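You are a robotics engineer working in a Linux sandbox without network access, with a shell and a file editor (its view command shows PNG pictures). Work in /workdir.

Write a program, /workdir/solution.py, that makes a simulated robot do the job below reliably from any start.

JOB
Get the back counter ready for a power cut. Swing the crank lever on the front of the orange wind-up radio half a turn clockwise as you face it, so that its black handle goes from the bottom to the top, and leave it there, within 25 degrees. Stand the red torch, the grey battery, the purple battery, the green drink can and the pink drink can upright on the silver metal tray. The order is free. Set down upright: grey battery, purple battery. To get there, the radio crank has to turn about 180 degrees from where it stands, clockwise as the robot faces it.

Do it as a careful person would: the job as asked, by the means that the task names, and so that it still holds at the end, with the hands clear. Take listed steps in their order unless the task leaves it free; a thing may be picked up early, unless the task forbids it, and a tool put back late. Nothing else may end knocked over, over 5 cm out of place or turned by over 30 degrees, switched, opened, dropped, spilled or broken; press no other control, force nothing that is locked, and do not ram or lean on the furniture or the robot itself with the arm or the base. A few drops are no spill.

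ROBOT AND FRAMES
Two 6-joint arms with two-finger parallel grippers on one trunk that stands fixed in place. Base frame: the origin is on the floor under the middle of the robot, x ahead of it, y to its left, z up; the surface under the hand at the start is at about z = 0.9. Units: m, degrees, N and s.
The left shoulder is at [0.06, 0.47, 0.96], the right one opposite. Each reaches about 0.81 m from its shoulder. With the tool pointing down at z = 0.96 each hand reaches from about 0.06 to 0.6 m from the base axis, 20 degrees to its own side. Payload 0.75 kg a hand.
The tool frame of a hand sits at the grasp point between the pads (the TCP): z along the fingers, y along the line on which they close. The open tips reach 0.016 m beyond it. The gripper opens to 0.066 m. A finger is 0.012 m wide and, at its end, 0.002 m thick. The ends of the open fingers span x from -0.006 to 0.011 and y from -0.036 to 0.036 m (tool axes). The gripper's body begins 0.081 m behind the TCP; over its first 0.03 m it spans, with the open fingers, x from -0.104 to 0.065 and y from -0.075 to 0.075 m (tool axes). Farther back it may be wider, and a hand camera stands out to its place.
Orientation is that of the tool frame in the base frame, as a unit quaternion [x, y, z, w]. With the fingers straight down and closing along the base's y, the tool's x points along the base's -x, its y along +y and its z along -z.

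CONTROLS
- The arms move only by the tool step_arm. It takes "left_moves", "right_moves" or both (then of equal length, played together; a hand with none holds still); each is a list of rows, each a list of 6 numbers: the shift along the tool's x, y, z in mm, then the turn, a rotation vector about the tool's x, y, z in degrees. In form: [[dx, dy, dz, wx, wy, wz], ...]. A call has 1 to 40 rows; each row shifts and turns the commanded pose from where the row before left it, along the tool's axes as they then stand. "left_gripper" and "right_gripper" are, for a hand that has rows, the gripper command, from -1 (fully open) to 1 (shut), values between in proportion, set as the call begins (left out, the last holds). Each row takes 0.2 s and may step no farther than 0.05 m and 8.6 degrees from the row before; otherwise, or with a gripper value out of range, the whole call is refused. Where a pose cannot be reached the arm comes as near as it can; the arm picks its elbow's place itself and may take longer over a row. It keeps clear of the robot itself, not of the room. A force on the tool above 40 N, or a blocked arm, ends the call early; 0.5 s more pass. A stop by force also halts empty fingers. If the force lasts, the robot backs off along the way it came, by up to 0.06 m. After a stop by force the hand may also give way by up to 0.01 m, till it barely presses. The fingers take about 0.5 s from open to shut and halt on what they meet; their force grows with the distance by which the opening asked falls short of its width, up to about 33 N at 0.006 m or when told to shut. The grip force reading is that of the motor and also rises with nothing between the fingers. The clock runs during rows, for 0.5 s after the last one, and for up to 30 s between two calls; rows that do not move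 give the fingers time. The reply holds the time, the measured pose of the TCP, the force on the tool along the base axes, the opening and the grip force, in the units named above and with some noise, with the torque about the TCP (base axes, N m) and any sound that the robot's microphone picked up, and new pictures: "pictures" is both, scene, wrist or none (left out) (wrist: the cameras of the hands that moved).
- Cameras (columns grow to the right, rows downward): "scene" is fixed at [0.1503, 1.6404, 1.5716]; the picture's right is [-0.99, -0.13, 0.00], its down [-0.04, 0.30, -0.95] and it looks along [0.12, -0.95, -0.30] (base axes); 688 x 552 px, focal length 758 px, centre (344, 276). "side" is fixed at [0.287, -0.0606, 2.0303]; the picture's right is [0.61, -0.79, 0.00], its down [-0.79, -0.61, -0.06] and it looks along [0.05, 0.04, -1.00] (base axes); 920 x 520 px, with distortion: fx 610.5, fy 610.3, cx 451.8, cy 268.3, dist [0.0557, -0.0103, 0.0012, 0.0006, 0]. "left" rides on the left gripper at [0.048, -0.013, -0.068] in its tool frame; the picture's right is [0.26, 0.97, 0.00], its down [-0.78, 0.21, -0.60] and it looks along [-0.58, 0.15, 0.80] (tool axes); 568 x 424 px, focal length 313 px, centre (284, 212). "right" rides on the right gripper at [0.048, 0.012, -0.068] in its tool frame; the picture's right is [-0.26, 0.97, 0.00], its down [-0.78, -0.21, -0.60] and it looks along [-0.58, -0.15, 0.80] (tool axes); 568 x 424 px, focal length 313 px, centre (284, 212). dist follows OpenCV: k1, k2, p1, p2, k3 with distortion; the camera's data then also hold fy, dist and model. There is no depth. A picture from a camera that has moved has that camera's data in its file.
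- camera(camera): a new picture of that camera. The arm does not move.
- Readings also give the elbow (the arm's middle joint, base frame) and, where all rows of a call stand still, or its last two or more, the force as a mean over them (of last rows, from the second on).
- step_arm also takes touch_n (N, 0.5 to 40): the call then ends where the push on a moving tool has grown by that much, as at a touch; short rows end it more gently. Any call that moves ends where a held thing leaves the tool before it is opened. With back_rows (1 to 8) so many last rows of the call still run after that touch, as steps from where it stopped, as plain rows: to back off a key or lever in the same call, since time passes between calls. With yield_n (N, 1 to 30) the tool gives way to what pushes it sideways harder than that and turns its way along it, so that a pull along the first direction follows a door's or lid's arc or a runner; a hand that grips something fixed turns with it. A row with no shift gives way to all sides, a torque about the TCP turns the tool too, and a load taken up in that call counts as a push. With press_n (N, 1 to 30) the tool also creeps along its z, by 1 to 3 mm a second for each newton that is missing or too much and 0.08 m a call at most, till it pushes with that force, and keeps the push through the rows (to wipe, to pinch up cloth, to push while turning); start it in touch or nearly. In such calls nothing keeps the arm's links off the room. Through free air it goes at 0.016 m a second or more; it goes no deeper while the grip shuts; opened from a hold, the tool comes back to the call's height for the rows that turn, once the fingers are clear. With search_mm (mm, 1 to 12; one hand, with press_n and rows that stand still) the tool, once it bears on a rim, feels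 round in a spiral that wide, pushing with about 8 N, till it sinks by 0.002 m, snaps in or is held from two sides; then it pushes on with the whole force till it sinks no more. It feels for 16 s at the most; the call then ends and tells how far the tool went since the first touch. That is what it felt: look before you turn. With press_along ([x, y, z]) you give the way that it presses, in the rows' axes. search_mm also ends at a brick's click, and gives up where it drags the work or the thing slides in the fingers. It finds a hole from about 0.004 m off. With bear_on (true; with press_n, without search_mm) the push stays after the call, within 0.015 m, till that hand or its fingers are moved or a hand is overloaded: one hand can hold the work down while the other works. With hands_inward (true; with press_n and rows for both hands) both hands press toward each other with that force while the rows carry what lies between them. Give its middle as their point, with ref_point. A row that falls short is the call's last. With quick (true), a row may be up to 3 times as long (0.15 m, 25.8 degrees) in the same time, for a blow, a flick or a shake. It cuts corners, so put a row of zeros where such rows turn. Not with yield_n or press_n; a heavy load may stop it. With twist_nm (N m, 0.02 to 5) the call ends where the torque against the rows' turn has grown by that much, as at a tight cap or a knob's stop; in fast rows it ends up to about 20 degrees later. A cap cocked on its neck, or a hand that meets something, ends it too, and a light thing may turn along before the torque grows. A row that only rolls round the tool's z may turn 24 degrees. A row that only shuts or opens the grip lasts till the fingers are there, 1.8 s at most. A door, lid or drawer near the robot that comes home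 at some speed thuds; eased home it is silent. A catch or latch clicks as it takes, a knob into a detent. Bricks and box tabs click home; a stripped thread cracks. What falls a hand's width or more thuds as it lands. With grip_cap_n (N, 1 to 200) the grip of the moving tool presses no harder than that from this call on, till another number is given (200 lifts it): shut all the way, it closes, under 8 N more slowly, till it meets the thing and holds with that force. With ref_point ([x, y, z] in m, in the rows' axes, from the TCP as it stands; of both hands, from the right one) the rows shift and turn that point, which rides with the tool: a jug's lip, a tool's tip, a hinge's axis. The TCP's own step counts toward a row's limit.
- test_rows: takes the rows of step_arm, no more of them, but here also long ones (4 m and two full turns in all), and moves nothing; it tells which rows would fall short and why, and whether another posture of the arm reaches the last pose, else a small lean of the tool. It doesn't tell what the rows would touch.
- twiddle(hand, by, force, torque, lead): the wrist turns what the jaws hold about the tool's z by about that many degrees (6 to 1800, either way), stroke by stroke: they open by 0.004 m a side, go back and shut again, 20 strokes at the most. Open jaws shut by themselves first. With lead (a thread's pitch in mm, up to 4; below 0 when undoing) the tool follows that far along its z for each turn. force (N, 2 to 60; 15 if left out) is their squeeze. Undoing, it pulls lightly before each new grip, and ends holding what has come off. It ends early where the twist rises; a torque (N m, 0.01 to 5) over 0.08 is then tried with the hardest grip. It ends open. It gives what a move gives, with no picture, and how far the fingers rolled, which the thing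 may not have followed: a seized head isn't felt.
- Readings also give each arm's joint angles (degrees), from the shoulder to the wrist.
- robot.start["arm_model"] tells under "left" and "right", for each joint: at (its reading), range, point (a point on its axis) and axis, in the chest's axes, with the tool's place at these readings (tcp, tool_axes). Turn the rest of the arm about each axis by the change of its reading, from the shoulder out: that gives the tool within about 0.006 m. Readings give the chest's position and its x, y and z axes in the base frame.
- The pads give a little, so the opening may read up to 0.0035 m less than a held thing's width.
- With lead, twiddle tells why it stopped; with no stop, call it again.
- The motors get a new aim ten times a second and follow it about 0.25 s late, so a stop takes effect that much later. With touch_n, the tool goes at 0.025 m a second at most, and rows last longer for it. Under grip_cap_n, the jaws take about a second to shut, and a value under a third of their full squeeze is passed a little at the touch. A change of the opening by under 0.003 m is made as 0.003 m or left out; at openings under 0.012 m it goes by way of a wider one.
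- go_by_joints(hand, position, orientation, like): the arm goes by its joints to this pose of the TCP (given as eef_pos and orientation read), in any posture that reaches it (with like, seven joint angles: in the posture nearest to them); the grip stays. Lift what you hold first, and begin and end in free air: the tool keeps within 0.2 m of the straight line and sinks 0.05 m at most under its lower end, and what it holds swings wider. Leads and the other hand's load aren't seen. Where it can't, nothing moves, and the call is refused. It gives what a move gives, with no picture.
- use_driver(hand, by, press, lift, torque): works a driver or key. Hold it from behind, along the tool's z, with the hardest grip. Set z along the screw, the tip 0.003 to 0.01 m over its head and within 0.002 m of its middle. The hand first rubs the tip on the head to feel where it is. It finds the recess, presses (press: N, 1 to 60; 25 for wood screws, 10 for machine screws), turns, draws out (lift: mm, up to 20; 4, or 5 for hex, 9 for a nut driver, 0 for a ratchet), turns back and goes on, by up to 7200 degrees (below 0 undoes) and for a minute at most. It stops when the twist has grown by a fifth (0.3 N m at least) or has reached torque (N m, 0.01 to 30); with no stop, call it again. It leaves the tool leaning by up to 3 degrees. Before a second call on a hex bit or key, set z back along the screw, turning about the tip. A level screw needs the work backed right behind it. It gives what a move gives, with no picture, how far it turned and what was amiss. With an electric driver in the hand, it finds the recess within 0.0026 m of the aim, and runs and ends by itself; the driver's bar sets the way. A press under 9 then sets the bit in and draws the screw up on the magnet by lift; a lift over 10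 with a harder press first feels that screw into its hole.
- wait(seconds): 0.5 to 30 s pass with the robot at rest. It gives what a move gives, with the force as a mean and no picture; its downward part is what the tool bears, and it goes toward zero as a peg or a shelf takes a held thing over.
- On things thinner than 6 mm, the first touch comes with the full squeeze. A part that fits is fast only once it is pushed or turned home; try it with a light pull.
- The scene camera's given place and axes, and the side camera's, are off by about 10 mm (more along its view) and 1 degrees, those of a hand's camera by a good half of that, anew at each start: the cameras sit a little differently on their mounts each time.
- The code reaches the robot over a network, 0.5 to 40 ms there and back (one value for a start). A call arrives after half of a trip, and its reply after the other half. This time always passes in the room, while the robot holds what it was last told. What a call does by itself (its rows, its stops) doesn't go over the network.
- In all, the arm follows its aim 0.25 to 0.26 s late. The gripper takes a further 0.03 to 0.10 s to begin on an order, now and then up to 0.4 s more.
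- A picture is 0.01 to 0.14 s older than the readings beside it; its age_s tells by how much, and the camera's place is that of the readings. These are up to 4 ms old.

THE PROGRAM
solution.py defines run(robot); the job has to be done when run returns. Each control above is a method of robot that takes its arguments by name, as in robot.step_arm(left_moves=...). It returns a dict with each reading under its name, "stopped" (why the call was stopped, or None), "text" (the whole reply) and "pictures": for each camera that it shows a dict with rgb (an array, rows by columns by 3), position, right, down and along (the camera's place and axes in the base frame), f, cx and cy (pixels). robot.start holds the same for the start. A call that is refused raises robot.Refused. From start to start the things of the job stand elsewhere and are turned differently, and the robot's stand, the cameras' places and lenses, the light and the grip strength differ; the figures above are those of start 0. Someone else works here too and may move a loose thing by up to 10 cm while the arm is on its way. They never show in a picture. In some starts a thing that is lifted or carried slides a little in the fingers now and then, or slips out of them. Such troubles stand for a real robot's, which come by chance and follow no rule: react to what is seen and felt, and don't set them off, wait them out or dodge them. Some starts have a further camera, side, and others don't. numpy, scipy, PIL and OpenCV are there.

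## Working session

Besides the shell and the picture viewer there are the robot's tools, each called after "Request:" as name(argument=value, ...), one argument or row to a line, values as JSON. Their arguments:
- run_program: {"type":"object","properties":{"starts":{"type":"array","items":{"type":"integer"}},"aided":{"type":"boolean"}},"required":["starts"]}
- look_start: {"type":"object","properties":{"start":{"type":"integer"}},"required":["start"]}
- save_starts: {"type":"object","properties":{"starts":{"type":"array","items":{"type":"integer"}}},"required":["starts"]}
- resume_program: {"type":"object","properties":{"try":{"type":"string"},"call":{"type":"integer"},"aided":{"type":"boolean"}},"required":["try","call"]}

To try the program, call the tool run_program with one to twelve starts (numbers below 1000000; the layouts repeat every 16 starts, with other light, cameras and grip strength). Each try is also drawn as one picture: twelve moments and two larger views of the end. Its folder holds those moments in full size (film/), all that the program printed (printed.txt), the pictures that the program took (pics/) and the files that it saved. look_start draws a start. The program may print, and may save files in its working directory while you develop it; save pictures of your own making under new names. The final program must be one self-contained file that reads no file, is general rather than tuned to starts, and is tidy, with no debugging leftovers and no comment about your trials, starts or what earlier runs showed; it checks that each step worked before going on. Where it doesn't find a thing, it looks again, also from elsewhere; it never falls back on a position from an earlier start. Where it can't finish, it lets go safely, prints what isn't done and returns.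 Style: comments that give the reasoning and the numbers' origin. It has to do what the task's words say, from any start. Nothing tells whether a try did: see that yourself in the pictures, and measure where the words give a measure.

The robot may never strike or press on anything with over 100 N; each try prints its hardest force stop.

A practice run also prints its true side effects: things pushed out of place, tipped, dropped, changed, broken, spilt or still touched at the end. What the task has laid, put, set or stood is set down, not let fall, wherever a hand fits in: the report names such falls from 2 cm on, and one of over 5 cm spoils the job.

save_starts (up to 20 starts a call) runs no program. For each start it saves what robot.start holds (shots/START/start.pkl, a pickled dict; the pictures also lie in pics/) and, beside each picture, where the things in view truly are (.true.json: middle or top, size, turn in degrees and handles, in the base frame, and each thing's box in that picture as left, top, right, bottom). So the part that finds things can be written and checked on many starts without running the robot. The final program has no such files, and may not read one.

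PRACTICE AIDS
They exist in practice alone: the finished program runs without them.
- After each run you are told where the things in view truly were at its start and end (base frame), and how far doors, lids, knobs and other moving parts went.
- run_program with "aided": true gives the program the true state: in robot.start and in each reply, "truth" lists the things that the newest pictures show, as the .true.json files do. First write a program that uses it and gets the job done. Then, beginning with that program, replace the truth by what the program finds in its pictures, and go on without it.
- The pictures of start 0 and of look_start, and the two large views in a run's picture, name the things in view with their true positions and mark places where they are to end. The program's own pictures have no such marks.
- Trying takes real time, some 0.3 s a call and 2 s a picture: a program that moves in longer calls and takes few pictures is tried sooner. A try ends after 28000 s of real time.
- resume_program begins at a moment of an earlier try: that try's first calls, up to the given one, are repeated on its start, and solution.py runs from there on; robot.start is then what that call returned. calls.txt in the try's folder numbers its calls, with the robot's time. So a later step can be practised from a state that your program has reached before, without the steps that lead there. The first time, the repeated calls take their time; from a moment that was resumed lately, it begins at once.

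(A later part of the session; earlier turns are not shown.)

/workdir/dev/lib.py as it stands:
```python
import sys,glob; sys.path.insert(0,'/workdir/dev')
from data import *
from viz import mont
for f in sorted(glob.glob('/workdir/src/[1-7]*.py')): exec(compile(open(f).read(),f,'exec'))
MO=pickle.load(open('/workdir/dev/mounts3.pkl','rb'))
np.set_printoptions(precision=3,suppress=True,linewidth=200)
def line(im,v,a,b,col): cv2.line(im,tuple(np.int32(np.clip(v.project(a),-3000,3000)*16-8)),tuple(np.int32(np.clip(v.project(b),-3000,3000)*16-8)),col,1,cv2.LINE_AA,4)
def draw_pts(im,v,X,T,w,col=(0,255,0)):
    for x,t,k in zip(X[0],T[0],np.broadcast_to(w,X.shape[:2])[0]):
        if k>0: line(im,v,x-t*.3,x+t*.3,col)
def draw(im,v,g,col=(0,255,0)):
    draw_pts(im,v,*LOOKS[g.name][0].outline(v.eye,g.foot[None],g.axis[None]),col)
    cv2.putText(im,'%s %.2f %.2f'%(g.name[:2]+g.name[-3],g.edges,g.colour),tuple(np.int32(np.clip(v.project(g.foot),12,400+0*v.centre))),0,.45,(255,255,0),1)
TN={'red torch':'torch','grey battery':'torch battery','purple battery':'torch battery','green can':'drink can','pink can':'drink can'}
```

```bash
cd /workdir && cat src/50_reach.py src/80_arm.py
```

```text
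# ---------------------------------------------------------------- reach and clearance

SAG = 0.008     # how far under its aim a moving hand may well be


def risk(gap):
    """Cost of a gap: 1 at a touch, and falling by e with each usual error of the hand's place."""
    return np.exp(np.minimum(-gap / 0.008, 6))


def arm_shape(hand, poses):
    """Elbow and wrist for tool poses, and how much reach is left (m; a joint's degree counts 2 mm)."""
    x, y, z = np.moveaxis(tool_axes(poses * [1, 1, 1, 1, 1, 0]), -1, 0)
    wrist = poses[..., :3] - WRIST_TO_TCP * z
    span, (elbow, angles) = wrist - SHOULDER[hand], elbow_for(hand, wrist)
    length, forearm, side = np.linalg.norm(span, axis=-1), unit(wrist - elbow), unit(np.cross(UP, span))
    bend = np.degrees(np.arccos(np.clip((forearm * z).sum(-1), -1, 1)))
    swivel = np.degrees(np.arctan2((z * side).sum(-1), (z * np.cross(side, forearm)).sum(-1)))
    roll = np.degrees(np.arctan2((forearm * y).sum(-1), -(forearm * x).sum(-1))) + poses[..., 5]
    # The wrist also keeps away from being straight, where it would have to flip over.
    degrees = np.min([81 - np.degrees(angles[..., 0]), 126 - bend, bend - 5, 125 - abs(swivel), 175 - abs(roll)], 0)
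    # Near a straight elbow, its friction reads as a force that can stop the arm in free air.
    short = UPPER_ARM + FOREARM - 0.002 - length
    spare = np.min([2 * short, 0.6 * short, span[..., 0] - 0.03, length - 0.15, 0.002 * degrees], 0)
    return elbow, wrist, spare


def stretch(hand, poses):
    """From the shoulder to the wrist."""
    return np.linalg.norm(backed(poses, WRIST_TO_TCP)[..., :3] - SHOULDER[hand], axis=-1)


def braced(hand, pose, force, lead=(0, 0)):
    """The (point, axes) to command so that the tool, held at a pose, pushes with a force. The joints
    give way like springs; their N m a radian are fitted to the lag that the readings show. The
    shoulder and the elbow are sent further by their `lead`."""
    point, axes = pose[:3], tool_axes(pose)
    elbow, wrist, _ = arm_shape(hand, pose)
    shoulder, (forearm, hinge, _) = SHOULDER[hand], wrist_joints(hand, point, axes).T
    side = unit(np.cross(UP, wrist - shoulder))
    for joint, axis, stiffness, extra in ((wrist, hinge, 60, 0), (wrist, forearm, 60, 0), (elbow, side, 250, lead[1]),
                                          (shoulder, side, 190, lead[0]), (shoulder, UP, 210, 0)):
        give = turn(axis * (np.cross(pose[:3] - joint, force) @ axis / stiffness + extra))
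        point, axes = joint + give @ (point - joint), give @ axes
    return point, axes


def hand_balls(hand, width):
    """Balls (x, y, z, radius in the tool frame) that cover the fingers, the body and the camera."""
    finger = [(0.002, 0.002, 0.009, 0.006), (0.001, 0.005, -0.005, 0.01), (0, 0.008, -0.022, 0.015),
              (0, 0.015, -0.042, 0.021), (0, 0.02, -0.065, 0.025)]
    body = [(-0.008, 0.055, -0.1, 0.024), (0.016, 0.055, -0.1, 0.022), (0, 0.025, -0.105, 0.03)]
    return np.array([(x, s * (width / 2 + y), z, r) for x, y, z, r in finger for s in (1, -1)]
                    + [(x, s * y, z, r) for x, y, z, r in body for s in (1, -1)]
                    + [(0.053, 0.013 * INWARD[hand], -0.076, 0.016), (0.042, 0.013 * INWARD[hand], -0.1, 0.016),
                       (-0.082, 0, -0.103, 0.03), (-0.065, 0, -0.12, 0.028), (-0.035, 0, -0.13, 0.025),
                       (0, 0, -0.135, 0.035), (0, 0, -0.165, 0.035), (0, 0, -0.2, 0.035)])


def prism(middle, half=(0, 0), radius=0.0, bottom=0.0, top=TOP, yaw=0.0):
    """An upright obstacle: a rectangle grown by a radius."""
    return (float(middle[0]), float(middle[1]), yaw, *half, radius, bottom, top)


def level_gap(obstacle, x, y):
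    """Level distance from places to a prism's outline."""
    middle_x, middle_y, yaw, half_x, half_y, radius = np.float32(obstacle[:6])
    u, v = x - middle_x, y - middle_y
    if half_x or half_y:
        u, v = (np.maximum(abs(u * np.cos(yaw) + v * np.sin(yaw)) - half_x, 0),
                np.maximum(abs(v * np.cos(yaw) - u * np.sin(yaw)) - half_y, 0))
    return np.sqrt(u * u + v * v) - radius


class Sweep:
    """The room that an arm takes at many poses."""

    def __init__(self, hand, poses, balls):
        tcp, axes = poses[..., :3], tool_axes(poses)
        elbow, wrist, self.spare = arm_shape(hand, poses)
        forearm = wrist[..., None, :] + np.linspace(0.15, 1, 7)[:, None] * (elbow - wrist)[..., None, :]
        centres = np.concatenate([tcp[..., None, :] + balls[:, :3] @ np.swapaxes(axes, -1, -2), forearm], -2)
        self.x, self.y, self.z = np.ascontiguousarray(np.moveaxis(centres, -1, 0), np.float32)
        self.radii = np.float32(np.r_[balls[:, 3], np.full(7, 0.035)])

    def gap(self, obstacle):
        """Least distance to a prism, for each pose."""
        bottom, top = np.float32(obstacle[6:])
        level, over = level_gap(obstacle, self.x, self.y), np.maximum(self.z - top, bottom - self.z)
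        outside = np.sqrt(np.maximum(level, 0) ** 2 + np.maximum(over, 0) ** 2)
        return (outside + np.minimum(np.maximum(level, over), 0) - self.radii).min(-1)

    def cost(self, obstacles):
        return risk(self.spare) + sum(risk(self.gap(obstacle)) for obstacle in obstacles)


def to_polar(hand, poses):
    """Poses as (radius, bearing, z, azimuth less bearing, lean, roll) about the arm's shoulder.
    Straight lines in these numbers are what the arm does most easily."""
    span = poses[..., :3] - SHOULDER[hand]
    polar = poses.copy()
    polar[..., 0], polar[..., 1] = np.hypot(span[..., 0], span[..., 1]), heading(span)
    polar[..., 3] -= polar[..., 1]
    return polar


def from_polar(hand, polar):
    poses, bearing = np.array(polar, float), np.radians(np.asarray(polar)[..., 1])
    poses[..., 3] += poses[..., 1]
    poses[..., :2] = SHOULDER[hand][:2] + poses[..., :1] * np.stack([np.cos(bearing), np.sin(bearing)], -1)
    return poses


def within_reach(hand, poses):
    """The poses, each nudged as little as will do to be one that the arm reaches."""
    polar, nudges = to_polar(hand, poses), np.r_[np.eye(6), -np.eye(6)] * [0.002, 0, 0, 0.5, 0.5, 1]
    for _ in range(80):
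        short = arm_shape(hand, from_polar(hand, polar))[2] < 0
        if not short.any():
            break
        polar[short] += nudges[arm_shape(hand, from_polar(hand, polar[short, None] + nudges))[2].argmax(1)]
    return from_polar(hand, polar)


def find_route(hand, start, goal, balls, obstacles, edge=None):
    """Poses from start to goal by way of two free corners. For a load, the counter's edge is given:
    it stays behind that and low where it can, so that it comes to no harm if it slips."""
    ends = to_polar(hand, np.array([start, goal]))
    metres = np.array([1, np.radians(ends[:, 0].mean()), 1, 0.002, 0.002, 0.001])

    def routes(rows, count):
        corners = ends[0] + np.array([[0], [0.2], [0.8], [1]]) * (ends[1] - ends[0]) + np.zeros((len(rows), 1, 1))
        corners[:, 1:3, :5] += rows.reshape(-1, 2, 5) / metres[:5]
        corners[..., 2] = np.maximum(corners[..., 2], ends[:, 2].min())
        legs = corners[:, :3, None] + np.linspace(0, 1, count + 1)[1:, None] * np.diff(corners, axis=1)[:, :, None]
        lengths = np.linalg.norm(np.diff(corners, axis=1) * metres, axis=-1)
        return from_polar(hand, legs.reshape(len(rows), -1, 6)), np.repeat(lengths / count, count, 1)

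    def score(rows):
        poses, steps = routes(rows, 9)
        cost = Sweep(hand, shifted(poses, -SAG * UP), balls).cost(obstacles)
        if edge is not None:
            cost += 0.25 * ramp(poses[..., 2] - ends[:, 2].max(), 0, 0.04) + 0.4 * ramp(poses[..., 0] - edge, 0.07, 0)
        return -cost.max(1) - ((cost + 0.02) * steps).sum(1) / 0.05

    spread = np.tile([0.04, 0.04, 0.03, 0.02, 0.01], 2)
    searches = [maximise(score, np.tile([inward, 0, up, 0, 0], 2), spread, 8, 64)
                for inward, up in ((0, 0), (-0.04, 0.1))]
    row = max([(score(np.zeros((1, 10)))[0] + 0.05, np.zeros(10)), *searches], key=lambda result: result[0])[1]
    return routes(row[None], 9)[0][0]

# ---------------------------------------------------------------- one arm

# The shoulder and the elbow trail their command by a set angle whichever way they turn, and the
# shoulder also droops. Far out, that is 0.03 m between going up and going down. A little less than
# the measured friction is made up for, so that nothing overshoots. The droop is learnt as it goes.
FRICTION, USUAL_DROOP = np.radians([0.8, 0.32]), np.radians([0.5, 0.0])


class Setback(Exception):
    """A step didn't work out; the job looks again and plans anew."""


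class Arm:
    """One arm.

    pose:     where its tool is meant to be.
    command:  what the robot was last told, as (point, axes); rows are relative to that.
    """

    def __init__(self, robot, hand):
        self.robot, self.hand, self.bias = robot, hand, Bias(hand)
        self.read(robot.start)
        self.command, self.slack, self.droop, self.weight = (self.tcp, self.axes), USUAL_DROOP, USUAL_DROOP, 0.0
        self.pose = make_poses(self.tcp, heading(-self.axes[:, 0]), 0)

    def read(self, reply):
        self.tcp = np.array(reply[self.hand + "_eef_pos"])
        self.axes = Rotation.from_quat(reply[self.hand + "_orientation"]).as_matrix()
        self.width, self.picture = reply[self.hand + "_width"], reply["pictures"].get(self.hand)
        self.force, self.joints = np.array(reply[self.hand + "_ft_force"]), reply[self.hand + "_joint angles"]
        self.stopped = reply.get("stopped") or self.hand + " hand out of reach" in reply["text"] and "out of reach"
        self.pushing = None     # the arm's length and the force, while it is told to push

    def play(self, frames, rest=2, **options):
        """Command (point, axes) frames in turn, then stand still. Gives why it stopped, if it did."""
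        rows, commands = [], [self.command]
        for point, axes in [*frames, *[frames[-1] if frames else self.command] * rest]:
            start, start_axes = commands[-1]
            spin = turn_vector(start_axes.T @ axes)
            count = 1 + int(max(np.linalg.norm(point - start) / 0.045, np.degrees(np.linalg.norm(spin)) / 8))
            for k in range(count):
                rows.append((np.r_[1000 * (point - start) @ commands[-1][1], np.degrees(spin)] / count).tolist())
                commands.append((start + (point - start) * (k + 1) / count, start_axes @ turn(spin * (k + 1) / count)))
        for k in range(0, len(rows), 40):
            try:
                self.read(self.robot.step_arm(**{self.hand + "_moves": rows[k:k + 40]}, **options))
            except self.robot.Refused as why:
                return f"a move was refused: {why}"
            self.command = commands[min(k + 40, len(rows))]
            if stopped := self.stopped:
                self.reset()
                return stopped
        return None

    def by_joints(self, point, axes, like):
        try:
            self.read(self.robot.go_by_joints(hand=self.hand, position=point.tolist(), like=like,
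                                              orientation=Rotation.from_matrix(axes).as_quat().tolist()))
        except self.robot.Refused as why:
            print(f"The {self.hand} arm didn't go by its joints: {why}")
            return False
        self.command, self.slack = (point, axes), self.droop
        return True

    def reset(self):
        """After a stop, or a pose out of reach, the robot changes its command without telling just
        how. Sending the arm to where it is makes the command known again."""
        self.command = self.tcp, self.axes
        self.by_joints(*self.command, self.joints)

    def unflip(self, pose):
        """A wrist that went through being straight is flipped over and soon meets its limits. If it
        is, the arm goes to a pose with the wrist bent the usual way."""
        flipped = self.joints[5] < 0 or abs(self.joints[4]) > 150
        if flipped and self.by_joints(pose[:3], tool_axes(pose), [*self.joints[:4], 0, 100, 0]):
            self.pose = pose

    def follow(self, poses, speed=0.15, **options):
        """Go through poses at about a speed in m/s, easing in and out."""
        poses = np.vstack([self.pose, poses])
        legs = np.diff(poses, axis=0)
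        rows = np.maximum(np.linalg.norm(legs[:, :3], axis=1) / (0.2 * speed), abs(legs[:, 3:]).sum(1) / (40 * speed))
        marks = np.r_[0, np.cumsum(rows + 1e-6)]
        pace = np.r_[0, np.cumsum(np.sin(np.linspace(0.25, np.pi - 0.25, 1 + int(1.3 * marks[-1]))) ** 0.5)]
        poses = np.array([np.interp(marks[-1] * pace / pace[-1], marks, column) for column in poses.T]).T
        poses = within_reach(self.hand, poses)
        frames, angles = [], elbow_for(self.hand, backed(poses, WRIST_TO_TCP)[:, :3])[1]
        for pose, change in zip(poses[1:], np.diff(angles, axis=0)):
            self.slack = np.clip(self.slack + 5 * change, -FRICTION, FRICTION)      # crosses over as a joint turns back
            frames.append(braced(self.hand, pose, self.weight * UP, self.slack - self.droop))
        stopped = self.play(frames, **options)
        self.pose = poses[-1]
        if stopped:
            miss = (np.linalg.norm(poses[:, :3] - self.tcp, axis=1)
                    + 0.1 * np.linalg.norm(tool_axes(poses) - self.axes, axis=(1, 2)))
            self.pose = np.r_[self.tcp, poses[miss.argmin(), 3:]]
            raise Setback(stopped)

    def learn_droop(self):
        """After a move through free air: take in a part of how far the hand has ended too low."""
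        sunk = (self.pose[2] - self.tcp[2]) / level_distance(self.tcp, SHOULDER[self.hand])
        self.droop = np.clip(self.droop + [0.25 * sunk, 0], 0, np.radians(2))

    def relax(self):
        """Stop pushing: be told to be where the hand is."""
        self.pose, self.slack = np.r_[self.tcp, self.pose[3:]], np.zeros(2)
        self.play([(self.tcp + self.droop[0] * level_distance(self.tcp, SHOULDER[self.hand]) * UP, self.axes)])

    def shift(self, shift, speed=0.06, **options):
        self.follow(shifted(self.pose, shift), speed, **options)

    def rise(self, height):
        """Straight up till the readings show a height."""
        for _ in range(4):
            if self.tcp[2] < height - 0.004:
                self.shift((height - self.tcp[2]) * UP, 0.05, rest=1)

    def settle(self, point, tolerance):
        """Friction leaves the tool some millimetres off its aim, so the aim is moved by what is
        missing, till that is within a tolerance: ahead, to the side and up."""
        side = unit(self.axes[:, 1] * [1, 1, 0])
        frame = np.array([np.cross(side, UP), side, UP])
        for _ in range(7):
            missing = frame @ (point - self.tcp)
            if (abs(missing) <= tolerance).all():
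                return
            self.shift(np.clip(0.8 * missing * (abs(missing) > 0.5 * np.array(tolerance)), -0.01, 0.01) @ frame, rest=1)

    def squared(self, pose, axis):
        """The pose, rolled so that the fingers truly close at right angles to an axis."""
        axes = tool_axes(pose)
        x, y, _ = axis @ turn(self.bias.tilt(pose[:3], axes)[0]) @ axes
        return pose + [0, 0, 0, 0, 0, np.clip(np.degrees(np.arctan(y / x)), -15, 15)]

    def fingers(self, opening, rest=4, **options):
        self.play([], rest, **{self.hand + "_gripper": 1 - 2 * opening / OPEN}, **options)

    def look(self):
        self.picture = None
        for _ in range(3):
            self.play([], 1, pictures="wrist")
            if self.picture:
                return View(self.picture, (self.tcp, self.axes), self.width, self.bias)
        raise Setback(f"the {self.hand} camera gives no picture")

    def push(self, pose, force, **options):
        """Make for a pose against a force, which is built up by 6 N a row.

        Along its own length a stretched arm is stiff, some 20 N a millimetre. So the wrist is sent
        that way only so far that the whole reading stays under the 40 N that stop the arm; what is
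        left over, the hand makes up by swinging."""
        def length_at(point, axes):
            return np.linalg.norm(point - WRIST_TO_TCP * axes[:, 2] - SHOULDER[self.hand])

        last_length, last_force = self.pushing or (length_at(*self.command), np.zeros(3))
        line = unit(arm_shape(self.hand, pose)[1] - SHOULDER[self.hand])
        wanted, *nudged = (length_at(pose[:3], tool_axes(pose + nudge)) for nudge in np.eye(6)[[0, 3, 4]])
        softness = (UPPER_ARM ** 2 - wanted ** 2 / 4) / 210
        along, room = line @ (force - last_force - self.force), 28 - 0.6 * np.linalg.norm(force)
        length = np.clip(wanted, last_length - softness * (along + room), last_length - softness * (along - room))
        slope = np.array(nudged) - wanted
        pose = pose + np.r_[0, 0, 0, np.clip(slope * (length - wanted) / (slope @ slope + 0.0005 ** 2), -5, 5), 0]
        self.pose = shifted(pose, (length - length_at(pose[:3], tool_axes(pose))) * line)
        forces = np.linspace(last_force, force, 2 + int(np.linalg.norm(force - last_force) / 6))[1:]
        if not self.play([braced(self.hand, self.pose, force, -self.droop) for force in forces], 1, **options):
            self.pushing = length, force
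```

```bash
cd /workdir && cat src/70_plan.py; cat tools/build.sh; ls tools dev runs; cat tools/hook.py
```

```text
# ---------------------------------------------------------------- order, grasps and spots

# How far from its foot a thing is held, its width there, the opening on the way in and its weight.
# Upright, each is held above its middle, so it hangs straight, and far enough below its top to stay
# in the pads if it slides a little. Lying, it is held close to its middle, so it doesn't swing.
Grip = namedtuple("Grip", "height width opening weight")
GRIPS = {CAN: Grip(0.095, 0.058, OPEN, 3.0), TORCH: Grip(0.135, 0.053, OPEN, 1.0), CELL: Grip(0.04, 0.033, 0.054, 1.2)}
LYING_GRIPS = {CAN: GRIPS[CAN]._replace(height=0.08), TORCH: GRIPS[TORCH]._replace(height=0.072, width=0.033),
               CELL: GRIPS[CELL]._replace(height=0.036)}
LEANS = np.array([25, 35, 45, 55, 62])[:, None, None]       # angles between the fingers and a thing's axis
SWINGS = np.arange(-45, 46, 15)                             # azimuths of the hand, from straight out
KNOB_OPENING = 0.052
KNOB_HOLD = 0.004       # the handle is held this far beyond the TCP, which spares that much reach
CARRY_HEIGHT = 0.035    # clears the tray's rim of 0.018 though the thing slides a little in the pads
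TRAY_FLOOR = np.array([0.18, 0.12])     # half the length and width inside the rim
CRANK = "crank"
Step = namedtuple("Step", "name hand cost take put")


def grip_for(thing):
    return (LYING_GRIPS if lies(thing.axis) else GRIPS)[thing.solid]


def above(grasp, top):
    """Straight over a grasp, with the fingertips a centimetre higher than the thing's top."""
    return shifted(grasp, UP * (top + 0.026 - grasp[..., 2:3]))


def lookout(grasp, top, lying):
    """Drawn back from `above` till most of the thing is in sight. The camera sees no more steeply
    down than the fingers point, so a tall thing and a big lean need more room."""
    axes = tool_axes(grasp)
    if lying:
        return shifted(above(grasp, top), 0.03 * axes[..., 0] * [1, 1, 0] - 0.05 * axes[..., 2])
    back = np.clip(1.1 * (top - TOP) * np.tan(np.radians(grasp[..., 4:5])) - 0.1, 0.045, 0.1)
    return shifted(above(grasp, top), 0.005 * UP - back * unit(axes[..., 2] * [1, 1, 0]))


def stages(grasps, top, lying):
    return [grasps, above(grasps, top), lookout(grasps, top, lying)]


def hold_point(foot, axis, grip):
    """Where the TCP goes. On a lying thing it stays a little high, so the tips clear the counter."""
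    point = foot + axis * grip.height
    return at_height(point, max(point[2], TOP + 0.022))


def upright_grasps(hand, places, grip):
    points = at_height(places, TOP + grip.height)[:, None]
    return make_poses(points, heading(points - SHOULDER[hand]) + SWINGS, LEANS)


def lying_grasps(hand, thing, leans):
    """What the upright grasps become when the thing lies, with the hand more or less above it."""
    solid, axis, leans = thing.solid, thing.axis, np.radians(leans)[..., None]
    point = hold_point(middle_of(solid, thing.place, axis) - axis * solid.height / 2, axis, grip_for(thing))
    aside, spin = unit(np.cross(UP, axis)), np.radians(np.tile(np.arange(-30, 31, 10), 2))[:, None]
    toward = np.cos(spin) * np.cross(aside, axis) + np.sin(spin) * aside
    x, z = -np.cos(leans) * toward - np.sin(leans) * axis, np.sin(leans) * toward - np.cos(leans) * axis
    # A hand that points back toward the robot is given as leaning backward, not as turned round.
    bearing = heading(point - SHOULDER[hand])
    outward = np.where(abs(wrapped(heading(z) - bearing)) > 90, -1, 1)
    poses = make_poses(point, bearing + wrapped(heading(outward[..., None] * z) - bearing),
                       outward * np.degrees(np.arccos(-z[..., 2])))
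    poses[..., 5] = heading((x[..., None] * tool_axes(poses)).sum(-2)) % 360 - np.repeat([0, 360], len(spin) // 2)
    return poses


def tried(poses, failed):
    """The cost of being close to grasps that have failed."""
    return sum(0.4 * np.exp(-(((poses - pose)[..., 3:] / 12) ** 2).sum(-1)) for pose in failed)


def strained(hand, poses):
    """The cost of taking up a load far out. With the elbow bent by less than 50 degrees, the joints'
    friction and the load together read as the 40 N that stop the arm."""
    return 2.5 * ramp(stretch(hand, poses), 0.54, 0.575)


class Ways:
    """Poses that a hand could use, each with the stages that lead to it, and what they cost."""

    def __init__(self, hand, stages, width, fixed, extra):
        self.poses, self.known = stages[0], {}
        self.sweep = Sweep(hand, np.array(stages), hand_balls(hand, width))
        self.base = extra + risk(self.sweep.spare.min(0)) + sum(map(self.near, fixed))

    def near(self, obstacle):
        if obstacle not in self.known:
            self.known[obstacle] = risk(self.sweep.gap(obstacle).min(0))
        return self.known[obstacle]

    def cost(self, obstacles):
        return self.base + sum(map(self.near, obstacles))


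class Carry:
    """The ways for one hand to stand one thing on the tray. The hand leans there by the angle at
    which it took hold of the thing's axis, so the thing comes down upright."""

    def __init__(self, scene, thing, hand):
        self.thing, self.hand = thing, hand
        solid, grip, lying, fixed = thing.solid, grip_for(thing), lies(thing.axis), scene.fixtures()
        awkward = 0.03 * (SWINGS / 45) ** 2 + 0.03 * ((LEANS - 42) / 20) ** 2
        takes = lying_grasps(hand, thing, LEANS) if lying else upright_grasps(hand, thing.place[None], grip)
        self.take = Ways(hand, stages(takes, thing.top(), lying), grip.opening, fixed,
                         tried(takes, scene.failed[thing.name]) + strained(hand, takes) + (0 if lying else awkward))
        local = np.mgrid[-0.125:0.126:0.03125, -0.066:0.067:0.033].reshape(2, -1).T
        self.spots = scene.from_tray(local)
        rim = risk(TRAY_FLOOR - abs(local) - solid.radius - 0.008).sum(1)
        way, puts = thing.place - self.spots, upright_grasps(hand, self.spots, grip)
        arrival = shifted(puts, (0.06 * unit(way) + CARRY_HEIGHT * UP)[:, None])
        self.put = Ways(hand, [*stages(puts, TOP + solid.height, False), arrival], grip.opening, fixed,
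                        awkward + (rim + 0.3 * np.linalg.norm(way, axis=1))[:, None])
        self.room, self.axis, self.known = solid.radius + 0.012, UP, {}

    def crowding(self, other):
        """For each spot, the cost of another thing that stands close to it or in the way to it."""
        if other not in self.known:
            start, ends = (to_polar(self.hand, make_poses(x, 0, 0)) for x in (self.thing.place, self.spots))
            way = from_polar(self.hand, start + np.linspace(0.15, 0.8, 9)[:, None, None] * (ends - start))
            self.known[other] = (risk(level_gap(other, *self.spots.T[:2]) - self.room)
                                 + 0.25 * ramp(level_gap(other, way[..., 0], way[..., 1]).min(0), 0.07, 0.02))
        return self.known[other]

    def choices(self, others):
        """(step, what stands there afterwards) for the best few spots."""
        take, put = self.take.cost(others)[:, 0], self.put.cost(others)
        total = take.min(1)[:, None] + put.min(2) + sum(map(self.crowding, others))
        for spot in np.argsort(total.min(0))[:20]:
            k = total[:, spot].argmin()
            step = Step(self.thing.name, self.hand, total[k, spot], self.take.poses[k, 0, take[k].argmin()],
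                        self.put.poses[k, spot, put[k, spot].argmin()])
            yield step, Thing(self.thing.name, self.spots[spot], 0.01, self.axis).prism()


class Fetch(Carry):
    """A thing that lies far out, with its top away from the robot, can't be taken from that end.
    It is first brought, as it lies, close to a shoulder, where the hand can point backward too."""

    def __init__(self, scene, thing, hand):
        self.thing, self.hand = thing, hand
        grip, fixed = grip_for(thing), scene.fixtures()
        takes = lying_grasps(hand, thing, np.array([75, 100, 115, 125, 135, 142])[:, None, None]).reshape(-1, 1, 1, 6)
        takes = takes[np.argsort(-arm_shape(hand, takes)[2].ravel())[:30]]
        self.take = Ways(hand, stages(takes, thing.top(), True), grip.opening, fixed,
                         tried(takes, scene.failed[thing.name]) + strained(hand, takes))
        polar = np.mgrid[0.3:0.43:0.04, -10:61:7].reshape(2, -1).T * [1, INWARD[hand]]
        self.spots = from_polar(hand, np.c_[polar, np.full(len(polar), TOP), np.zeros((len(polar), 3))])[:, :3]
        puts = make_poses(at_height(self.spots, takes[0, 0, 0, 2])[:, None], polar[:, 1:] + SWINGS[1::2],
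                          takes[..., 4], takes[..., 5])
        self.room, self.axis, self.known = thing.solid.height / 2 + 0.03, thing.axis, {}
        tight = (risk(self.spots[:, 0] - scene.edge() - 0.09)
                 + risk(level_gap(scene.tray_outline(), *self.spots.T[:2]) - self.room + 0.02))
        self.put = Ways(hand, stages(puts, thing.top(), True), grip.opening, fixed,
                        (1.5 + tight + 0.3 * np.linalg.norm(thing.place - self.spots, axis=1))[:, None])


def crank_poses(handle, angle, azimuth, lean, skew):
    """Poses at the handle. It doesn't spin on its lever, so the hand has to roll along with it or
    it would roll out of the pads. With no skew, a pad faces the way that the handle goes."""
    poses, lever = make_poses(handle, azimuth, lean), angle + skew
    x, y, _ = np.moveaxis((crank_arm(lever)[..., None] * tool_axes(poses)).sum(-2), -1, 0)
    poses[..., 5] = lever + wrapped(np.degrees(np.arctan2(y, x)) - lever)
    return backed(poses, KNOB_HOLD)


def crank_lookout(pose):
    """Drawn back from the handle and upright, where the camera sees it with the radio's panels."""
    return backed(make_poses(pose[..., :3], pose[..., 3], np.minimum(pose[..., 4], 58)), 0.075)


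class Stroke:
    """How one hand turns the crank through a part of its half turn.

    Far out, the shoulder's friction alone reads as 30 N, close to the force that stops the arm. So
    the shoulder stays where it is as far as it can, and the wrist swings the hand."""

    def __init__(self, scene, hand, start, end):
        self.hand, self.angles, self.failed = hand, np.linspace(start, end, 5), scene.failed[CRANK]
        self.handles = scene.pivot + handle_offset(self.angles[:, None])
        # Wherever the tray's rim truly runs, the camera under the hand should stay above it.
        self.fixed = [*scene.fixtures(crank=False), prism(scene.pivot - [0.31, 0, 0], (0.2, 0.3), top=TOP + 0.014)]
        things = list(scene.prisms().values())
        seeds = [[INWARD[hand] * azimuth, 60, skew] * 2 for azimuth in (5, 30) for skew in (0, -180)]
        _, self.row = max((maximise(lambda rows: -self.ways(rows).cost(things), seed, [10, 7, 15] * 2, 12, 64)
                           for seed in seeds), key=lambda result: result[0])

    def poses(self, rows, handle, angle):
        """Poses for rows that hold azimuth, lean and skew at the stroke's start and at its end."""
        share = np.clip((angle - self.angles[0]) / (self.angles[-1] - self.angles[0]), -0.3, 1.2)
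        return crank_poses(handle, angle, *(rows[..., k] + share * (rows[..., k + 3] - rows[..., k]) for k in range(3)))

    def pose(self, handle, angle):
        return self.poses(self.row, handle, angle)

    def ways(self, rows):
        poses = self.poses(rows, self.handles, self.angles[:, None])
        axes, (elbow, wrist, _) = tool_axes(poses), arm_shape(self.hand, poses)
        shoulder, lift = (abs(np.diff(joint[..., 2], axis=0)).sum(0) for joint in (elbow, wrist))
        slant = abs(axes[..., 0, 1]).max(0)     # of the pads against the handle's axis
        twist = abs((axes[1:, ..., 2] * axes[:-1, ..., 0]).sum(-1)).sum(0)      # of the pads on the handle
        skews = (rows[:, [2, 5]] + 90) % 180 - 90
        awkward = (0.5 * (stretch(self.hand, poses).max(0) / 0.58) ** 60 + 8 * shoulder + lift
                   + 0.1 * (slant / 0.35) ** 4 + 0.1 * twist ** 2
                   + 0.025 * ((skews / 30) ** 2).sum(1) + 0.04 * ((rows[:, 5] - rows[:, 2]) / 15) ** 2)
        return Ways(self.hand, [*poses, *backed(poses[[0, -1]], 0.05), crank_lookout(poses[0])], 0.032, self.fixed,
                    awkward + tried(poses[0], self.failed))


def strokes(scene, hand):
    """What is left of the half turn, in strokes short enough for the handle to stay in the pads."""
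    ends = np.linspace(scene.angle, 180, 2 + int(abs(180 - scene.angle) / 52))
    return (Stroke(scene, hand, start, end) for start, end in zip(ends, ends[1:]))


class Swing:
    """What it costs one hand to turn the crank to the top."""

    def __init__(self, scene, hand):
        self.hand, self.ways = hand, [stroke.ways(stroke.row[None]) for stroke in strokes(scene, hand)]

    def choices(self, others):
        yield Step(CRANK, self.hand, sum(ways.cost(others)[0] for ways in self.ways), None, None), None


def options_for(scene, name):
    """The hands' ways to do a step, without those that are far worse than the best. Fetching is a
    step more, and is rated so."""
    if name == CRANK:
        options = [Swing(scene, hand) for hand in HANDS]
    else:
        thing = scene.things[name]
        options = [kind(scene, thing, hand) for kind in (Carry, Fetch)[:1 + lies(thing.axis)] for hand in HANDS]
    placed = [other.prism() for other in scene.things.values() if other.name != name and scene.on_tray(other.name)]
    costs = [next(option.choices(placed))[0].cost for option in options]
    return [option for option, cost in zip(options, costs) if cost < min(costs) + 0.5]


def plan(scene, todo, firsts):
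    """The cheapest order of the open steps that begins with one of `firsts`, with a hand, a grasp and
    a spot for each: a beam search that keeps the best few beginnings for each set of finished steps."""
    options = {name: options_for(scene, name) for name in todo}
    beam = [(0.0, [], scene.prisms())]
    for _ in todo:
        grown = {}
        for cost, steps, stands in beam:
            done = {step.name for step in steps}
            for name in [name for name in todo if name not in done] if done else firsts:
                others = {other: stand for other, stand in stands.items() if other != name}
                for option in options[name]:
                    for step, stand in option.choices(list(others.values())):
                        after = {**others, name: stand} if stand else others
                        grown.setdefault(frozenset(done | {name}), []).append((cost + step.cost, steps + [step], after))
        beam = []
        for group in grown.values():
            group.sort(key=lambda entry: entry[0])
            distinct = {frozenset(entry[2].values()): entry for entry in reversed(group)}
            beam += sorted(distinct.values(), key=lambda entry: entry[0])[:15]
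    return beam[0][1]
#!/bin/bash
cd /workdir
if [ "$1" = final ]; then cat src/[0-9]*.py > solution.py; else cat src/[0-9]*.py dev/hook.py > solution.py; fi
python -m py_compile solution.py && wc -l solution.py
dev:
a.txt
b.txt
base.py
colours.pkl
data.py
det0.pkl
det1.pkl
e1.py
e2.py
e3.py
e4.py
e9.npy
e9.py
f1.py
f2.py
fing.pkl
fits.pkl
g1.py
g2.py
g3.py
g4.py
g5.py
h1.py
h2.py
h3.py
hook.py
jl.pkl
js.py
js2.py
js3.py
js4.py
js5.py
js6.py
js7.py
k1.py
k2.py
k3.py
l1.py
layouts.pkl
lib.py
mounts.pkl
mounts3.pkl
p0.py
p1.py
p2.py
p3.py
p4.py
p5.py
p6.py
r2.py
r3.py
r4.py
r5.py
radio.pkl
route.py
sightA.pkl
sightB.pkl
slides.py
t1.py
t10.py
t11.py
t2.py
t3.py
t4.py
t5.py
t6.py
t7.py
t8.py
t9.py
t_ik.py
v1.py
v10.py
v2.py
v3.py
v4.py
v5.py
v6.py
v7.py
v8.py
v9.py
vis0.py
viz.py
w1.py

runs:
003_start0
004_start4
005_start1
005_start2
005_start3
005_start5
006_start10
006_start11
006_start12
006_start13
006_start14
006_start15
006_start16
006_start20
006_start6
006_start7
006_start8
006_start9
007_start1
007_start2
007_start3
008_start4
009_start4
010_start4
011_start11
011_start13
011_start2
011_start4
012_start13
013_start13
014_start13
015_start11
015_start13
015_start2
016_start11
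016_start13
017_start11
018_start23
018_start24
018_start25
018_start27
019_start32
019_start33
019_start34
019_start35
019_start36
019_start37
019_start38
019_start39
020_start37
020_start38
021_start37
021_start39
022_start32
022_start4
022_start42
022_start43
023_start44
023_start45
023_start46
024_start47
024_start48
025_start49
025_start50
026_start32
026_start43
026_start51
027_start52
027_start53
027_start54
027_start55
027_start56
027_start57

tools:
build.sh
cr.sh
cr2.py
drops.py
ed.py
exp.sh
mont.py
show.py
truth.py
truthlog.pycat: tools/hook.py: No such file or directory
```

```bash
cd /workdir && cat dev/hook.py; cat dev/e9.py; cat dev/route.py; cat dev/v2.py; grep -n "see " runs/027_start55/trace.txt | head -60
```

```text
# ================= DEBUG HOOK
import pickle, time, traceback, inspect
np.set_printoptions(precision=3, suppress=True, linewidth=220)
_LOG=[]; _F=open('trace.txt','w'); _T={}
def dbg(*a): print('[%d]'%len(_LOG),*a,file=_F,flush=True)
def mm(v): return '('+' '.join('%.1f'%(1000*x) for x in np.ravel(v))+')'
class _Rob:
    def __init__(s,r): s.r=r; s.start=r.start; s.Refused=r.Refused; s.keep('start',{},r.start)
    def keep(s,name,kw,rep):
        _LOG.append((name,kw,rep)); _T['last']=rep
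        if rep.get('truth'): _T['truth']=rep['truth']
        if rep.get('stopped'): dbg('STOPPED',rep['stopped'][8:110])
        return rep
    def __getattr__(s,name): return lambda **kw: s.keep(name,kw,getattr(s.r,name)(**kw))
_TN={'red torch':'torch','grey battery':'torch battery','purple battery':'torch battery','green can':'drink can','pink can':'drink can'}
def _near(name,p):
    c=[t for t in _T.get('truth',[]) if t['name']==_TN.get(name,name)]
    return min(c,key=lambda t:level_distance(t['centre'],p)) if c else None
def _wrap(cls,name,after=None,before=None):
    f=getattr(cls,name)
    def g(s,*a,**k):
        if before: before(s,*a,**k)
        r=f(s,*a,**k)
        if after: after(s,r,*a,**k)
        return r
    setattr(cls,name,g)
def _play(s,r,*a,**k):
    L=_T['last']
    who=[f.function for f in inspect.stack(0)[2:10] if f.function not in('g','follow','push','look_from','<listcomp>')][:2]
    dbg('  ',s.hand[0],'/'.join(who[::-1]),'t%.0f'%L['time'],'(%.0f %.0f %.1f)'%tuple(1000*s.tcp),'lag',mm(s.tcp-s.command[0]),'r%.1f'%np.degrees(np.linalg.norm(turn_vector(s.axes@s.command[1].T))),'F','%.0f,%.0f,%.0f'%tuple(L[s.hand+'_ft_force']),'w%.1f g%.0f'%(1000*s.width,L[s.hand+'_finger_force']),*(['ang %.0f'%_T['job'].scene.angle,'push %.0f'%_T['job'].push,s.pose[3:].round(),'q',np.round(L[s.hand+'_joint angles'])[[1,3]]] if 'wind' in who else []))
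_wrap(Arm,'play',_play)
_wrap(Arm,'follow',lambda s,r,*a,**k:(_F.seek(_F.tell()-1),print(' off',mm(s.tcp-s.pose[:3]),file=_F)))
def _bias(b): return np.degrees(np.linalg.solve(b.weights,b.evidence)).round(1)
def _st(s,r,views):
    for n,g in r.items():
        t=_near(n,g.place)
        dbg('see',n,'%.2f seen %.2f rng %.2f'%(g.score,g.seen,g.range),'at',mm(s.things[n].place[:2]),*(['err',mm((g.place-t['centre'])[:2]),'tilt',t['tilt']] if t else []),*(['LIES %.0f %.0f'%(heading(g.axis),np.degrees(g.axis[2]))] if lies(g.axis) else ['axis',np.degrees(g.axis[:2]).round(1)]),'bias',_bias(g.view.bias))
_wrap(Scene,'see_things',_st)
def _sr(r,_,view,*a):
    t=_near('radio crank',r.place)
    dbg('radio','%.2f %.0f'%(r.score,r.angle),mm(r.place),'handle',mm(r.handle),*([t['now'],mm(r.handle-t['handles'][0])] if t else []),'tilt',np.degrees(r.tilt).round(1),'bias',_bias(view.bias))
_wrap(RadioSighting,'__init__',_sr)
_fb=fit_box
def fit_box(views,name,*a):
    q,T=r=_fb(views,name,*a); t=name=='tray' and _near('baking tray',T)
    dbg('box',name,'%.2f'%q,T,*([mm(T[:2]-t['centre'][:2]),'%.1f'%((np.degrees(T[2])-t['yaw']+90)%180-90)] if t else [])); return r
_plan=plan
def plan(scene,todo,*a):
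    st=r=_plan(scene,todo,*a); dbg('PLAN',['%s%s %.2f'%(x.name[:6],x.hand[0],x.cost) for x in st],st[0].take,st[0].put); return r
_run=run
def run(robot):
    _wrap(Job,'__init__',lambda s,r,*a:_T.__setitem__('job',s))
    try: _run(_Rob(robot))
    except Exception: dbg(traceback.format_exc()); raise
    finally:
        pickle.dump(_LOG,open('log.pkl','wb')); print('calls',len(_LOG),'time',_T['last']['time'],'cpu %.0f'%time.process_time())
_wrap(Job,'pick',lambda s,r,arm,*a:dbg('picked roll %.1f'%r.grasp[5],'floor',mm(r.floor),'droop %.2f'%np.degrees(arm.droop[0])))
_ft=fit_thing
def fit_thing(view,name,place,axis=UP,trust=None):
    c=_ft(view,name,place,axis,trust)
    if trust==0.004: dbg('hover check %.2f seen %.2f'%(c.score,c.seen),mm((c.place-place)[:2]))
    return c
_wrap(Job,'set_down',lambda s,r,arm,load:dbg('contact',mm(arm.tcp[2]-load.floor-load.depth(arm.axes))),lambda s,arm,load:dbg('carried at',mm(arm.tcp[2]-load.floor-load.depth(arm.axes))))
def _ls(s,r,view):
    t=_near(s.thing.name,view.tcp); dbg('in hand',mm(view.tcp[2]+(view.tool@s.middle)[2]),*(['true',mm(t['centre'][2]),'tilt',t['tilt']] if t else []))
_wrap(Load,'sight',_ls)
def _sb(s,*a): Exception.__init__(s,*a); dbg('SETBACK',*a)
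Setback.__init__=_sb
from route import *
import os
rows=[]
for d in sorted(glob.glob('/workdir/runs/02[1-9]*')):
    run=os.path.basename(d)
    if not os.path.exists(d+'/log.pkl'): continue
    L=load(run); tg=tag(run)
    for l in open(d+'/trace.txt'):
        m=re.match(r'\[(\d+)\] see (\w+ \w+) ([\d.]+) seen ([\d.]+) rng ([\d.]+) at \((.*?)\) err \((.*?)\) tilt (\d+)',l)
        if not m or 'LIES' in l: continue
        i=int(m.group(1)); t=tg.get(i,'')
        if 'sweep' in t or 'view_tray' in t: continue
        r=L[i-1][2]; h=[x for x in HANDS if x in r['pictures']]
        if not h: continue
        eye=np.array(r['pictures'][h[0]]['position']); tcp=np.array(r[h[0]+'_eef_pos']); s=LOOKS[m.group(2)][0]
        at=np.array(m.group(6).split(),float)/1000; e=np.array(m.group(7).split(),float)/1000
        mid=np.r_[at,TOP+s.height/2]; ray=unit(mid-eye); lv=unit(ray[:2])
        rows.append((-ray[2],float(m.group(3)),float(m.group(4)),float(m.group(5)),e@lv,lv[0]*e[1]-lv[1]*e[0],0.004+0.03*np.linalg.norm(mid-tcp)))
R=np.array(rows); np.save('e9.npy',R)
for a,b in ((0,.2),(.2,.3),(.3,.4),(.4,.5),(.5,.6),(.6,.7),(.7,1)):
    k=(R[:,0]>a)&(R[:,0]<=b); x=R[k]
    print('sin %.1f-%.1f n %3d'%(a,b,k.sum()),'along/err p50 %.2f p90 %.2f max %.2f'%tuple(np.percentile(abs(x[:,4])/x[:,6],[50,90,100])),'across p50 %.2f p90 %.2f max %.2f'%tuple(np.percentile(abs(x[:,5])/x[:,6],[50,90,100])),'rng %.2f'%np.median(x[:,3]))
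from lib import *
import glob
def rdir(run): return sorted(glob.glob('/workdir/runs/%s*'%run))[0]
def load(run): return pickle.load(open(rdir(run)+'/log.pkl','rb'))
def rows_path(L,i):
    """commanded path of call i (1-based trace index), from the pose read before"""
    n,kw,r=L[i-1]; hand='left' if 'left_moves' in kw else 'right'; p=L[i-2][2]
    t=np.array(p[hand+'_eef_pos']); R=Rotation.from_quat(p[hand+'_orientation']).as_matrix(); out=[]
    for row in kw[hand+'_moves']:
        t=t+R@np.array(row[:3])/1000; R=R@turn(np.radians(row[3:])); out.append((t,R))
    return hand,out
if __name__=='__main__':
    L=load(sys.argv[1])
    for i in map(int,sys.argv[2:]):
        hand,P=rows_path(L,i); print(i,hand,L[i-1][2][hand+'_eef_pos'],L[i-1][2]['text'][:100])
        for t,R in P[::2]: print('   ',t,'az %.0f lean %.0f'%(heading(R[:,2]),np.degrees(np.arccos(-R[2,2]))))
def view_of(L,i,hand=None,bias=None):
    r=L[i-1][2]; hand=hand or [h for h in HANDS if h in r['pictures']][0]
    pose=np.array(r[hand+'_eef_pos']),Rotation.from_quat(r[hand+'_orientation']).as_matrix()
    return View(r['pictures'][hand],pose,r[hand+'_width'],bias or Bias(hand))
def shots(L): return [(i+1,h) for i,(n,k,r) in enumerate(L) for h in HANDS if h in r.get('pictures',{})]
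import re
def biases(run,L):
    """the hands' biases as at the end of a run"""
    B={h:Bias(h) for h in HANDS}; S=shots(L); tr=open(rdir(run)+'/trace.txt').read().splitlines()
    for h in HANDS:
        own=[i for i,x in S if x==h][:4]; r=L[own[-1]-1][2]
        q,B[h].mount=fit_mount(h,[L[i-1][2]['pictures'][h] for i in own],(np.array(r[h+'_eef_pos']),Rotation.from_quat(r[h+'_orientation']).as_matrix()))
    hand={i:h for i,h in S}
    for l in tr:
        m=re.match(r'\[(\d+)\] (see|radio).*bias \[(.*)\]',l)
        if m and int(m.group(1))>17 and int(m.group(1)) in hand and ('rng 0.1' in l or m.group(2)=='radio'):
            b=B[hand[int(m.group(1))]]; b.weights=np.eye(3)*1e4; b.evidence=1e4*np.radians([float(x) for x in m.group(3).split()])
    return B
def true_things(L,i):
    last={}
    for n,k,r in L[:i]:
        T=r.get('truth') or []
        for t in T: last[t.get('id') or (t['name'],t.get('body'))]=t
    return last
def tag(run): return {int(m.group(1)):m.group(2) for m in (re.match(r'\[(\d+)\]    [lr] (\S+)',l) for l in open(rdir(run)+'/trace.txt')) if m}
def things_at(L,i):
    """true things as known at call i: list of truth dicts (nearest-matched over time)"""
    cur=[]
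    for n,k,r in L[:i]:
        T=[t for t in r.get('truth') or [] if t['name'] in('torch','torch battery','drink can')]; used=set()
        pairs=sorted(((np.linalg.norm(np.subtract(t['centre'],c['centre'])),a,b) for a,t in enumerate(T) for b,c in enumerate(cur) if c['name']==t['name']))
        done=set()
        for d,a,b in pairs:
            if a in done or b in used: continue
            full=sum(c['name']==T[a]['name'] for c in cur)>=(1 if T[a]['name']=='torch' else 2)
            if d<.02 or full: cur[b]=T[a]; used.add(b); done.add(a)
        cur+=[t for a,t in enumerate(T) if a not in done]
    return cur
def true_tray(L):
    t=[t for n,k,r in L for t in r.get('truth') or [] if t['name']=='baking tray'][-1]; return np.r_[t['centre'][:2],np.radians(t['yaw'])%np.pi]
from route import *
ims=[]
for a in sys.argv[1:]:
    run,i,name=a.split(':'); i=int(i); name=[n for n in LOOKS if n.startswith(name)][0]
    L=load(run); B=biases(run,L); h=[x for x in HANDS if x in L[i-1][2]['pictures']][0]; v=view_of(L,i,h,B[h]); im=v.rgb.copy()
    tr=[l for l in open(rdir(run)+'/trace.txt') if ' see '+name in l and int(l[1:l.index(']')])<i][-1]
    old=at_height(np.array(re.search(r'at \((.*?)\)',tr).group(1).split(),float)/1000,TOP)
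    s=LOOKS[name][0]; txt=[]
    for c,col in [(fit_thing(v,name,old,UP,.015),(0,255,0))]+[(fit_thing(v,name,*x),(0,255,255)) for x in standing_seeds(v,name)]:
        print(a,'%.2f e %.2f c %.2f seen %.2f'%(c.score,c.edges,c.colour,c.seen),c.enough,(1000*(c.place-old)[:2]).round(),'rise %.0f'%(1000*c.rise),np.degrees(c.axis[:2]).round(1),'shows',v.shows(at_height(old,.2*TOP+.8*(TOP+s.height))))
        if c.score>.5 or col[2]==0: cv2.polylines(im,[np.int32(c.hull)],True,col,1)
    ims.append(im)
cv2.imwrite('/workdir/view/a.png',mont(ims,3,1)[...,::-1])
32:[19] see red torch 1.17 seen 0.78 rng 0.64 at (365.7 -112.9) err (6.3 -24.1) tilt 0 axis [0.9 0.7] bias [0.9 2.5 4.1]
33:[19] see grey battery 1.03 seen 1.00 rng 0.51 at (445.4 -278.4) err (-3.4 -1.6) tilt 0 axis [-1.8 -3.5] bias [-2.6  1.7 -2.1]
34:[19] see purple battery 0.95 seen 1.00 rng 0.64 at (567.3 -133.5) err (5.5 -7.3) tilt 0 axis [ 0.5 -4. ] bias [-2.6  1.7 -2.1]
35:[19] see green can 0.86 seen 1.00 rng 0.54 at (577.4 521.2) err (6.6 -0.3) tilt 0 axis [-1.1  1.2] bias [0.9 2.5 4.1]
36:[19] see pink can 1.00 seen 1.00 rng 0.51 at (549.3 423.5) err (-2.3 -5.2) tilt 0 axis [-1.6  0.9] bias [0.9 2.5 4.1]
46:[25] see red torch 0.86 seen 1.00 rng 0.29 at (356.4 -105.7) err (-1.5 4.2) tilt 0 axis [ 0. -1.] bias [-2.3  1.8 -2.8]
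47:[25] see grey battery 1.04 seen 0.75 rng 0.36 at (436.2 -273.9) err (-9.8 7.1) tilt 0 axis [-0.2  0.5] bias [-2.3  1.8 -2.8]
48:[25] see purple battery 1.16 seen 0.76 rng 0.42 at (551.7 -131.3) err (-7.5 2.5) tilt 0 axis [-1.6  0.3] bias [-2.3  1.8 -2.8]
138:[100] see red torch 1.18 seen 1.00 rng 0.27 at (352.7 -112.9) err (-2.8 -8.7) tilt 0 axis [0.8 0.6] bias [0.7 2.3 4.6]
139:[100] see purple battery 0.92 seen 0.42 rng 0.43 at (554.3 -140.8) err (1.4 -11.9) tilt 0 axis [0.3 0.7] bias [0.7 2.3 4.6]
144:[103] see red torch 1.07 seen 0.72 rng 0.21 at (353.0 -111.3) err (-0.7 -3.3) tilt 0 axis [0.  1.6] bias [0.7 2.4 4.6]
145:[103] see purple battery 1.25 seen 1.00 rng 0.38 at (555.9 -137.3) err (3.2 -1.5) tilt 0 axis [-0.2  1.5] bias [0.7 2.4 4.6]
182:[130] see red torch 1.05 seen 0.61 rng 0.21 at (520.0 64.8) err (-2.5 -1.8) tilt 0 axis [-0.4  0.5] bias [0.7 2.5 4.7]
187:[133] see purple battery 1.20 seen 1.00 rng 0.31 at (555.1 -136.0) err (0.2 -1.4) tilt 0 axis [-0.3 -2.4] bias [-2.3  2.  -3.6]
192:[136] see red torch 0.67 seen 0.96 rng 0.35 at (523.0 69.2) err (11.6 17.6) tilt 0 axis [ 0.2 -1. ] bias [-2.3  2.  -3.7]
193:[136] see purple battery 1.14 seen 1.00 rng 0.16 at (559.3 -133.7) err (6.6 0.0) tilt 0 axis [ 0.1 -0. ] bias [-2.3  2.  -3.7]
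229:[162] see purple battery 1.18 seen 1.00 rng 0.16 at (588.4 -26.8) err (2.9 -1.1) tilt 0 axis [-0.1 -0.6] bias [-2.3  2.  -3.9]
233:[164] see grey battery 1.02 seen 1.00 rng 0.32 at (438.1 -272.0) err (-3.2 7.7) tilt 0 axis [-0.6 -0.1] bias [-2.2  2.  -4. ]
238:[167] see grey battery 1.27 seen 1.00 rng 0.16 at (437.4 -276.9) err (-4.8 0.6) tilt 0 axis [ 0.4 -0.5] bias [-2.3  2.1 -4. ]
273:[192] see red torch 0.81 seen 0.65 rng 0.32 at (588.5 139.8) err (66.5 72.8) tilt 0 axis [ 1.1 -2.2] bias [-2.3  2.2 -4.1]
274:[192] see grey battery 0.95 seen 1.00 rng 0.16 at (492.1 -24.9) err (1.1 2.1) tilt 0 axis [-0.1 -0.3] bias [-2.3  2.2 -4.1]
275:[192] see purple battery 1.17 seen 0.72 rng 0.23 at (587.4 -26.7) err (0.7 -0.5) tilt 0 axis [-0.9 -1. ] bias [-2.3  2.2 -4.1]
280:[195] see green can 0.98 seen 0.72 rng 0.31 at (575.2 521.1) err (2.6 -0.9) tilt 0 axis [-0.6  0.3] bias [0.8 2.5 4.7]
281:[195] see pink can 1.11 seen 1.00 rng 0.28 at (554.4 424.8) err (4.7 -1.9) tilt 0 axis [-0.   0.8] bias [0.8 2.5 4.7]
286:[198] see green can 0.78 seen 0.91 rng 0.28 at (592.5 560.0) err (20.5 38.0) tilt 0 axis [0.6 0. ] bias [0.8 2.5 4.6]
287:[198] see pink can 0.86 seen 0.63 rng 0.17 at (553.1 426.9) err (1.3 1.0) tilt 0 axis [ 0.7 -0.2] bias [0.8 2.5 4.6]
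321:[222] see purple battery 1.15 seen 1.00 rng 0.32 at (587.7 -27.5) err (3.7 -3.8) tilt 0 axis [0.  0.6] bias [0.8 2.6 4.7]
322:[222] see pink can 0.98 seen 0.64 rng 0.17 at (487.8 96.5) err (-0.7 -2.6) tilt 0 axis [-0.4  1.3] bias [0.8 2.6 4.7]
326:[224] see green can 1.03 seen 0.94 rng 0.26 at (577.1 523.6) err (5.1 1.6) tilt 0 axis [0.  0.7] bias [0.9 2.5 4.7]
331:[227] see green can 1.09 seen 0.75 rng 0.17 at (576.1 524.6) err (3.6 3.2) tilt 0 axis [0.6 0.8] bias [0.9 2.5 4.7]
365:[251] see grey battery 0.77 seen 0.63 rng 0.35 at (458.2 -0.6) err (-32.8 25.4) tilt 0 axis [-0.3  0.9] bias [0.9 2.5 4.7]
366:[251] see green can 1.01 seen 0.73 rng 0.18 at (522.8 223.2) err (3.5 -3.7) tilt 0 axis [1.3 0. ] bias [0.9 2.5 4.7]
367:[251] see pink can 0.76 seen 0.60 rng 0.26 at (489.0 94.2) err (4.1 -10.0) tilt 0 axis [1. 0.] bias [0.9 2.5 4.7]
373:[256] see red torch 0.96 seen 1.00 rng 0.45 at (533.8 76.7) err (10.8 11.7) tilt 2 axis [ 2.6 -0.5] bias [-2.4  2.1 -3.9]
374:[256] see grey battery 1.02 seen 1.00 rng 0.41 at (470.1 -6.8) err (-4.5 10.6) tilt 0 axis [-0.6  0.3] bias [-2.4  2.1 -3.9]
375:[256] see purple battery 1.15 seen 1.00 rng 0.48 at (588.3 -25.4) err (7.4 14.4) tilt 0 axis [0.2 0.2] bias [-2.4  2.1 -3.9]
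376:[256] see green can 0.86 seen 1.00 rng 0.32 at (521.8 222.4) err (0.6 -6.4) tilt 0 axis [0.  0.4] bias [0.9 2.5 4.7]
377:[256] see pink can 0.77 seen 1.00 rng 0.34 at (488.7 96.4) err (1.4 -3.4) tilt 0 axis [0.5 1.4] bias [0.9 2.5 4.7]
383:[259] see purple battery 0.82 seen 0.94 rng 0.39 at (588.6 -27.4) err (4.9 -10.0) tilt 0 axis [0.4 0.7] bias [0.9 2.5 4.7]
```

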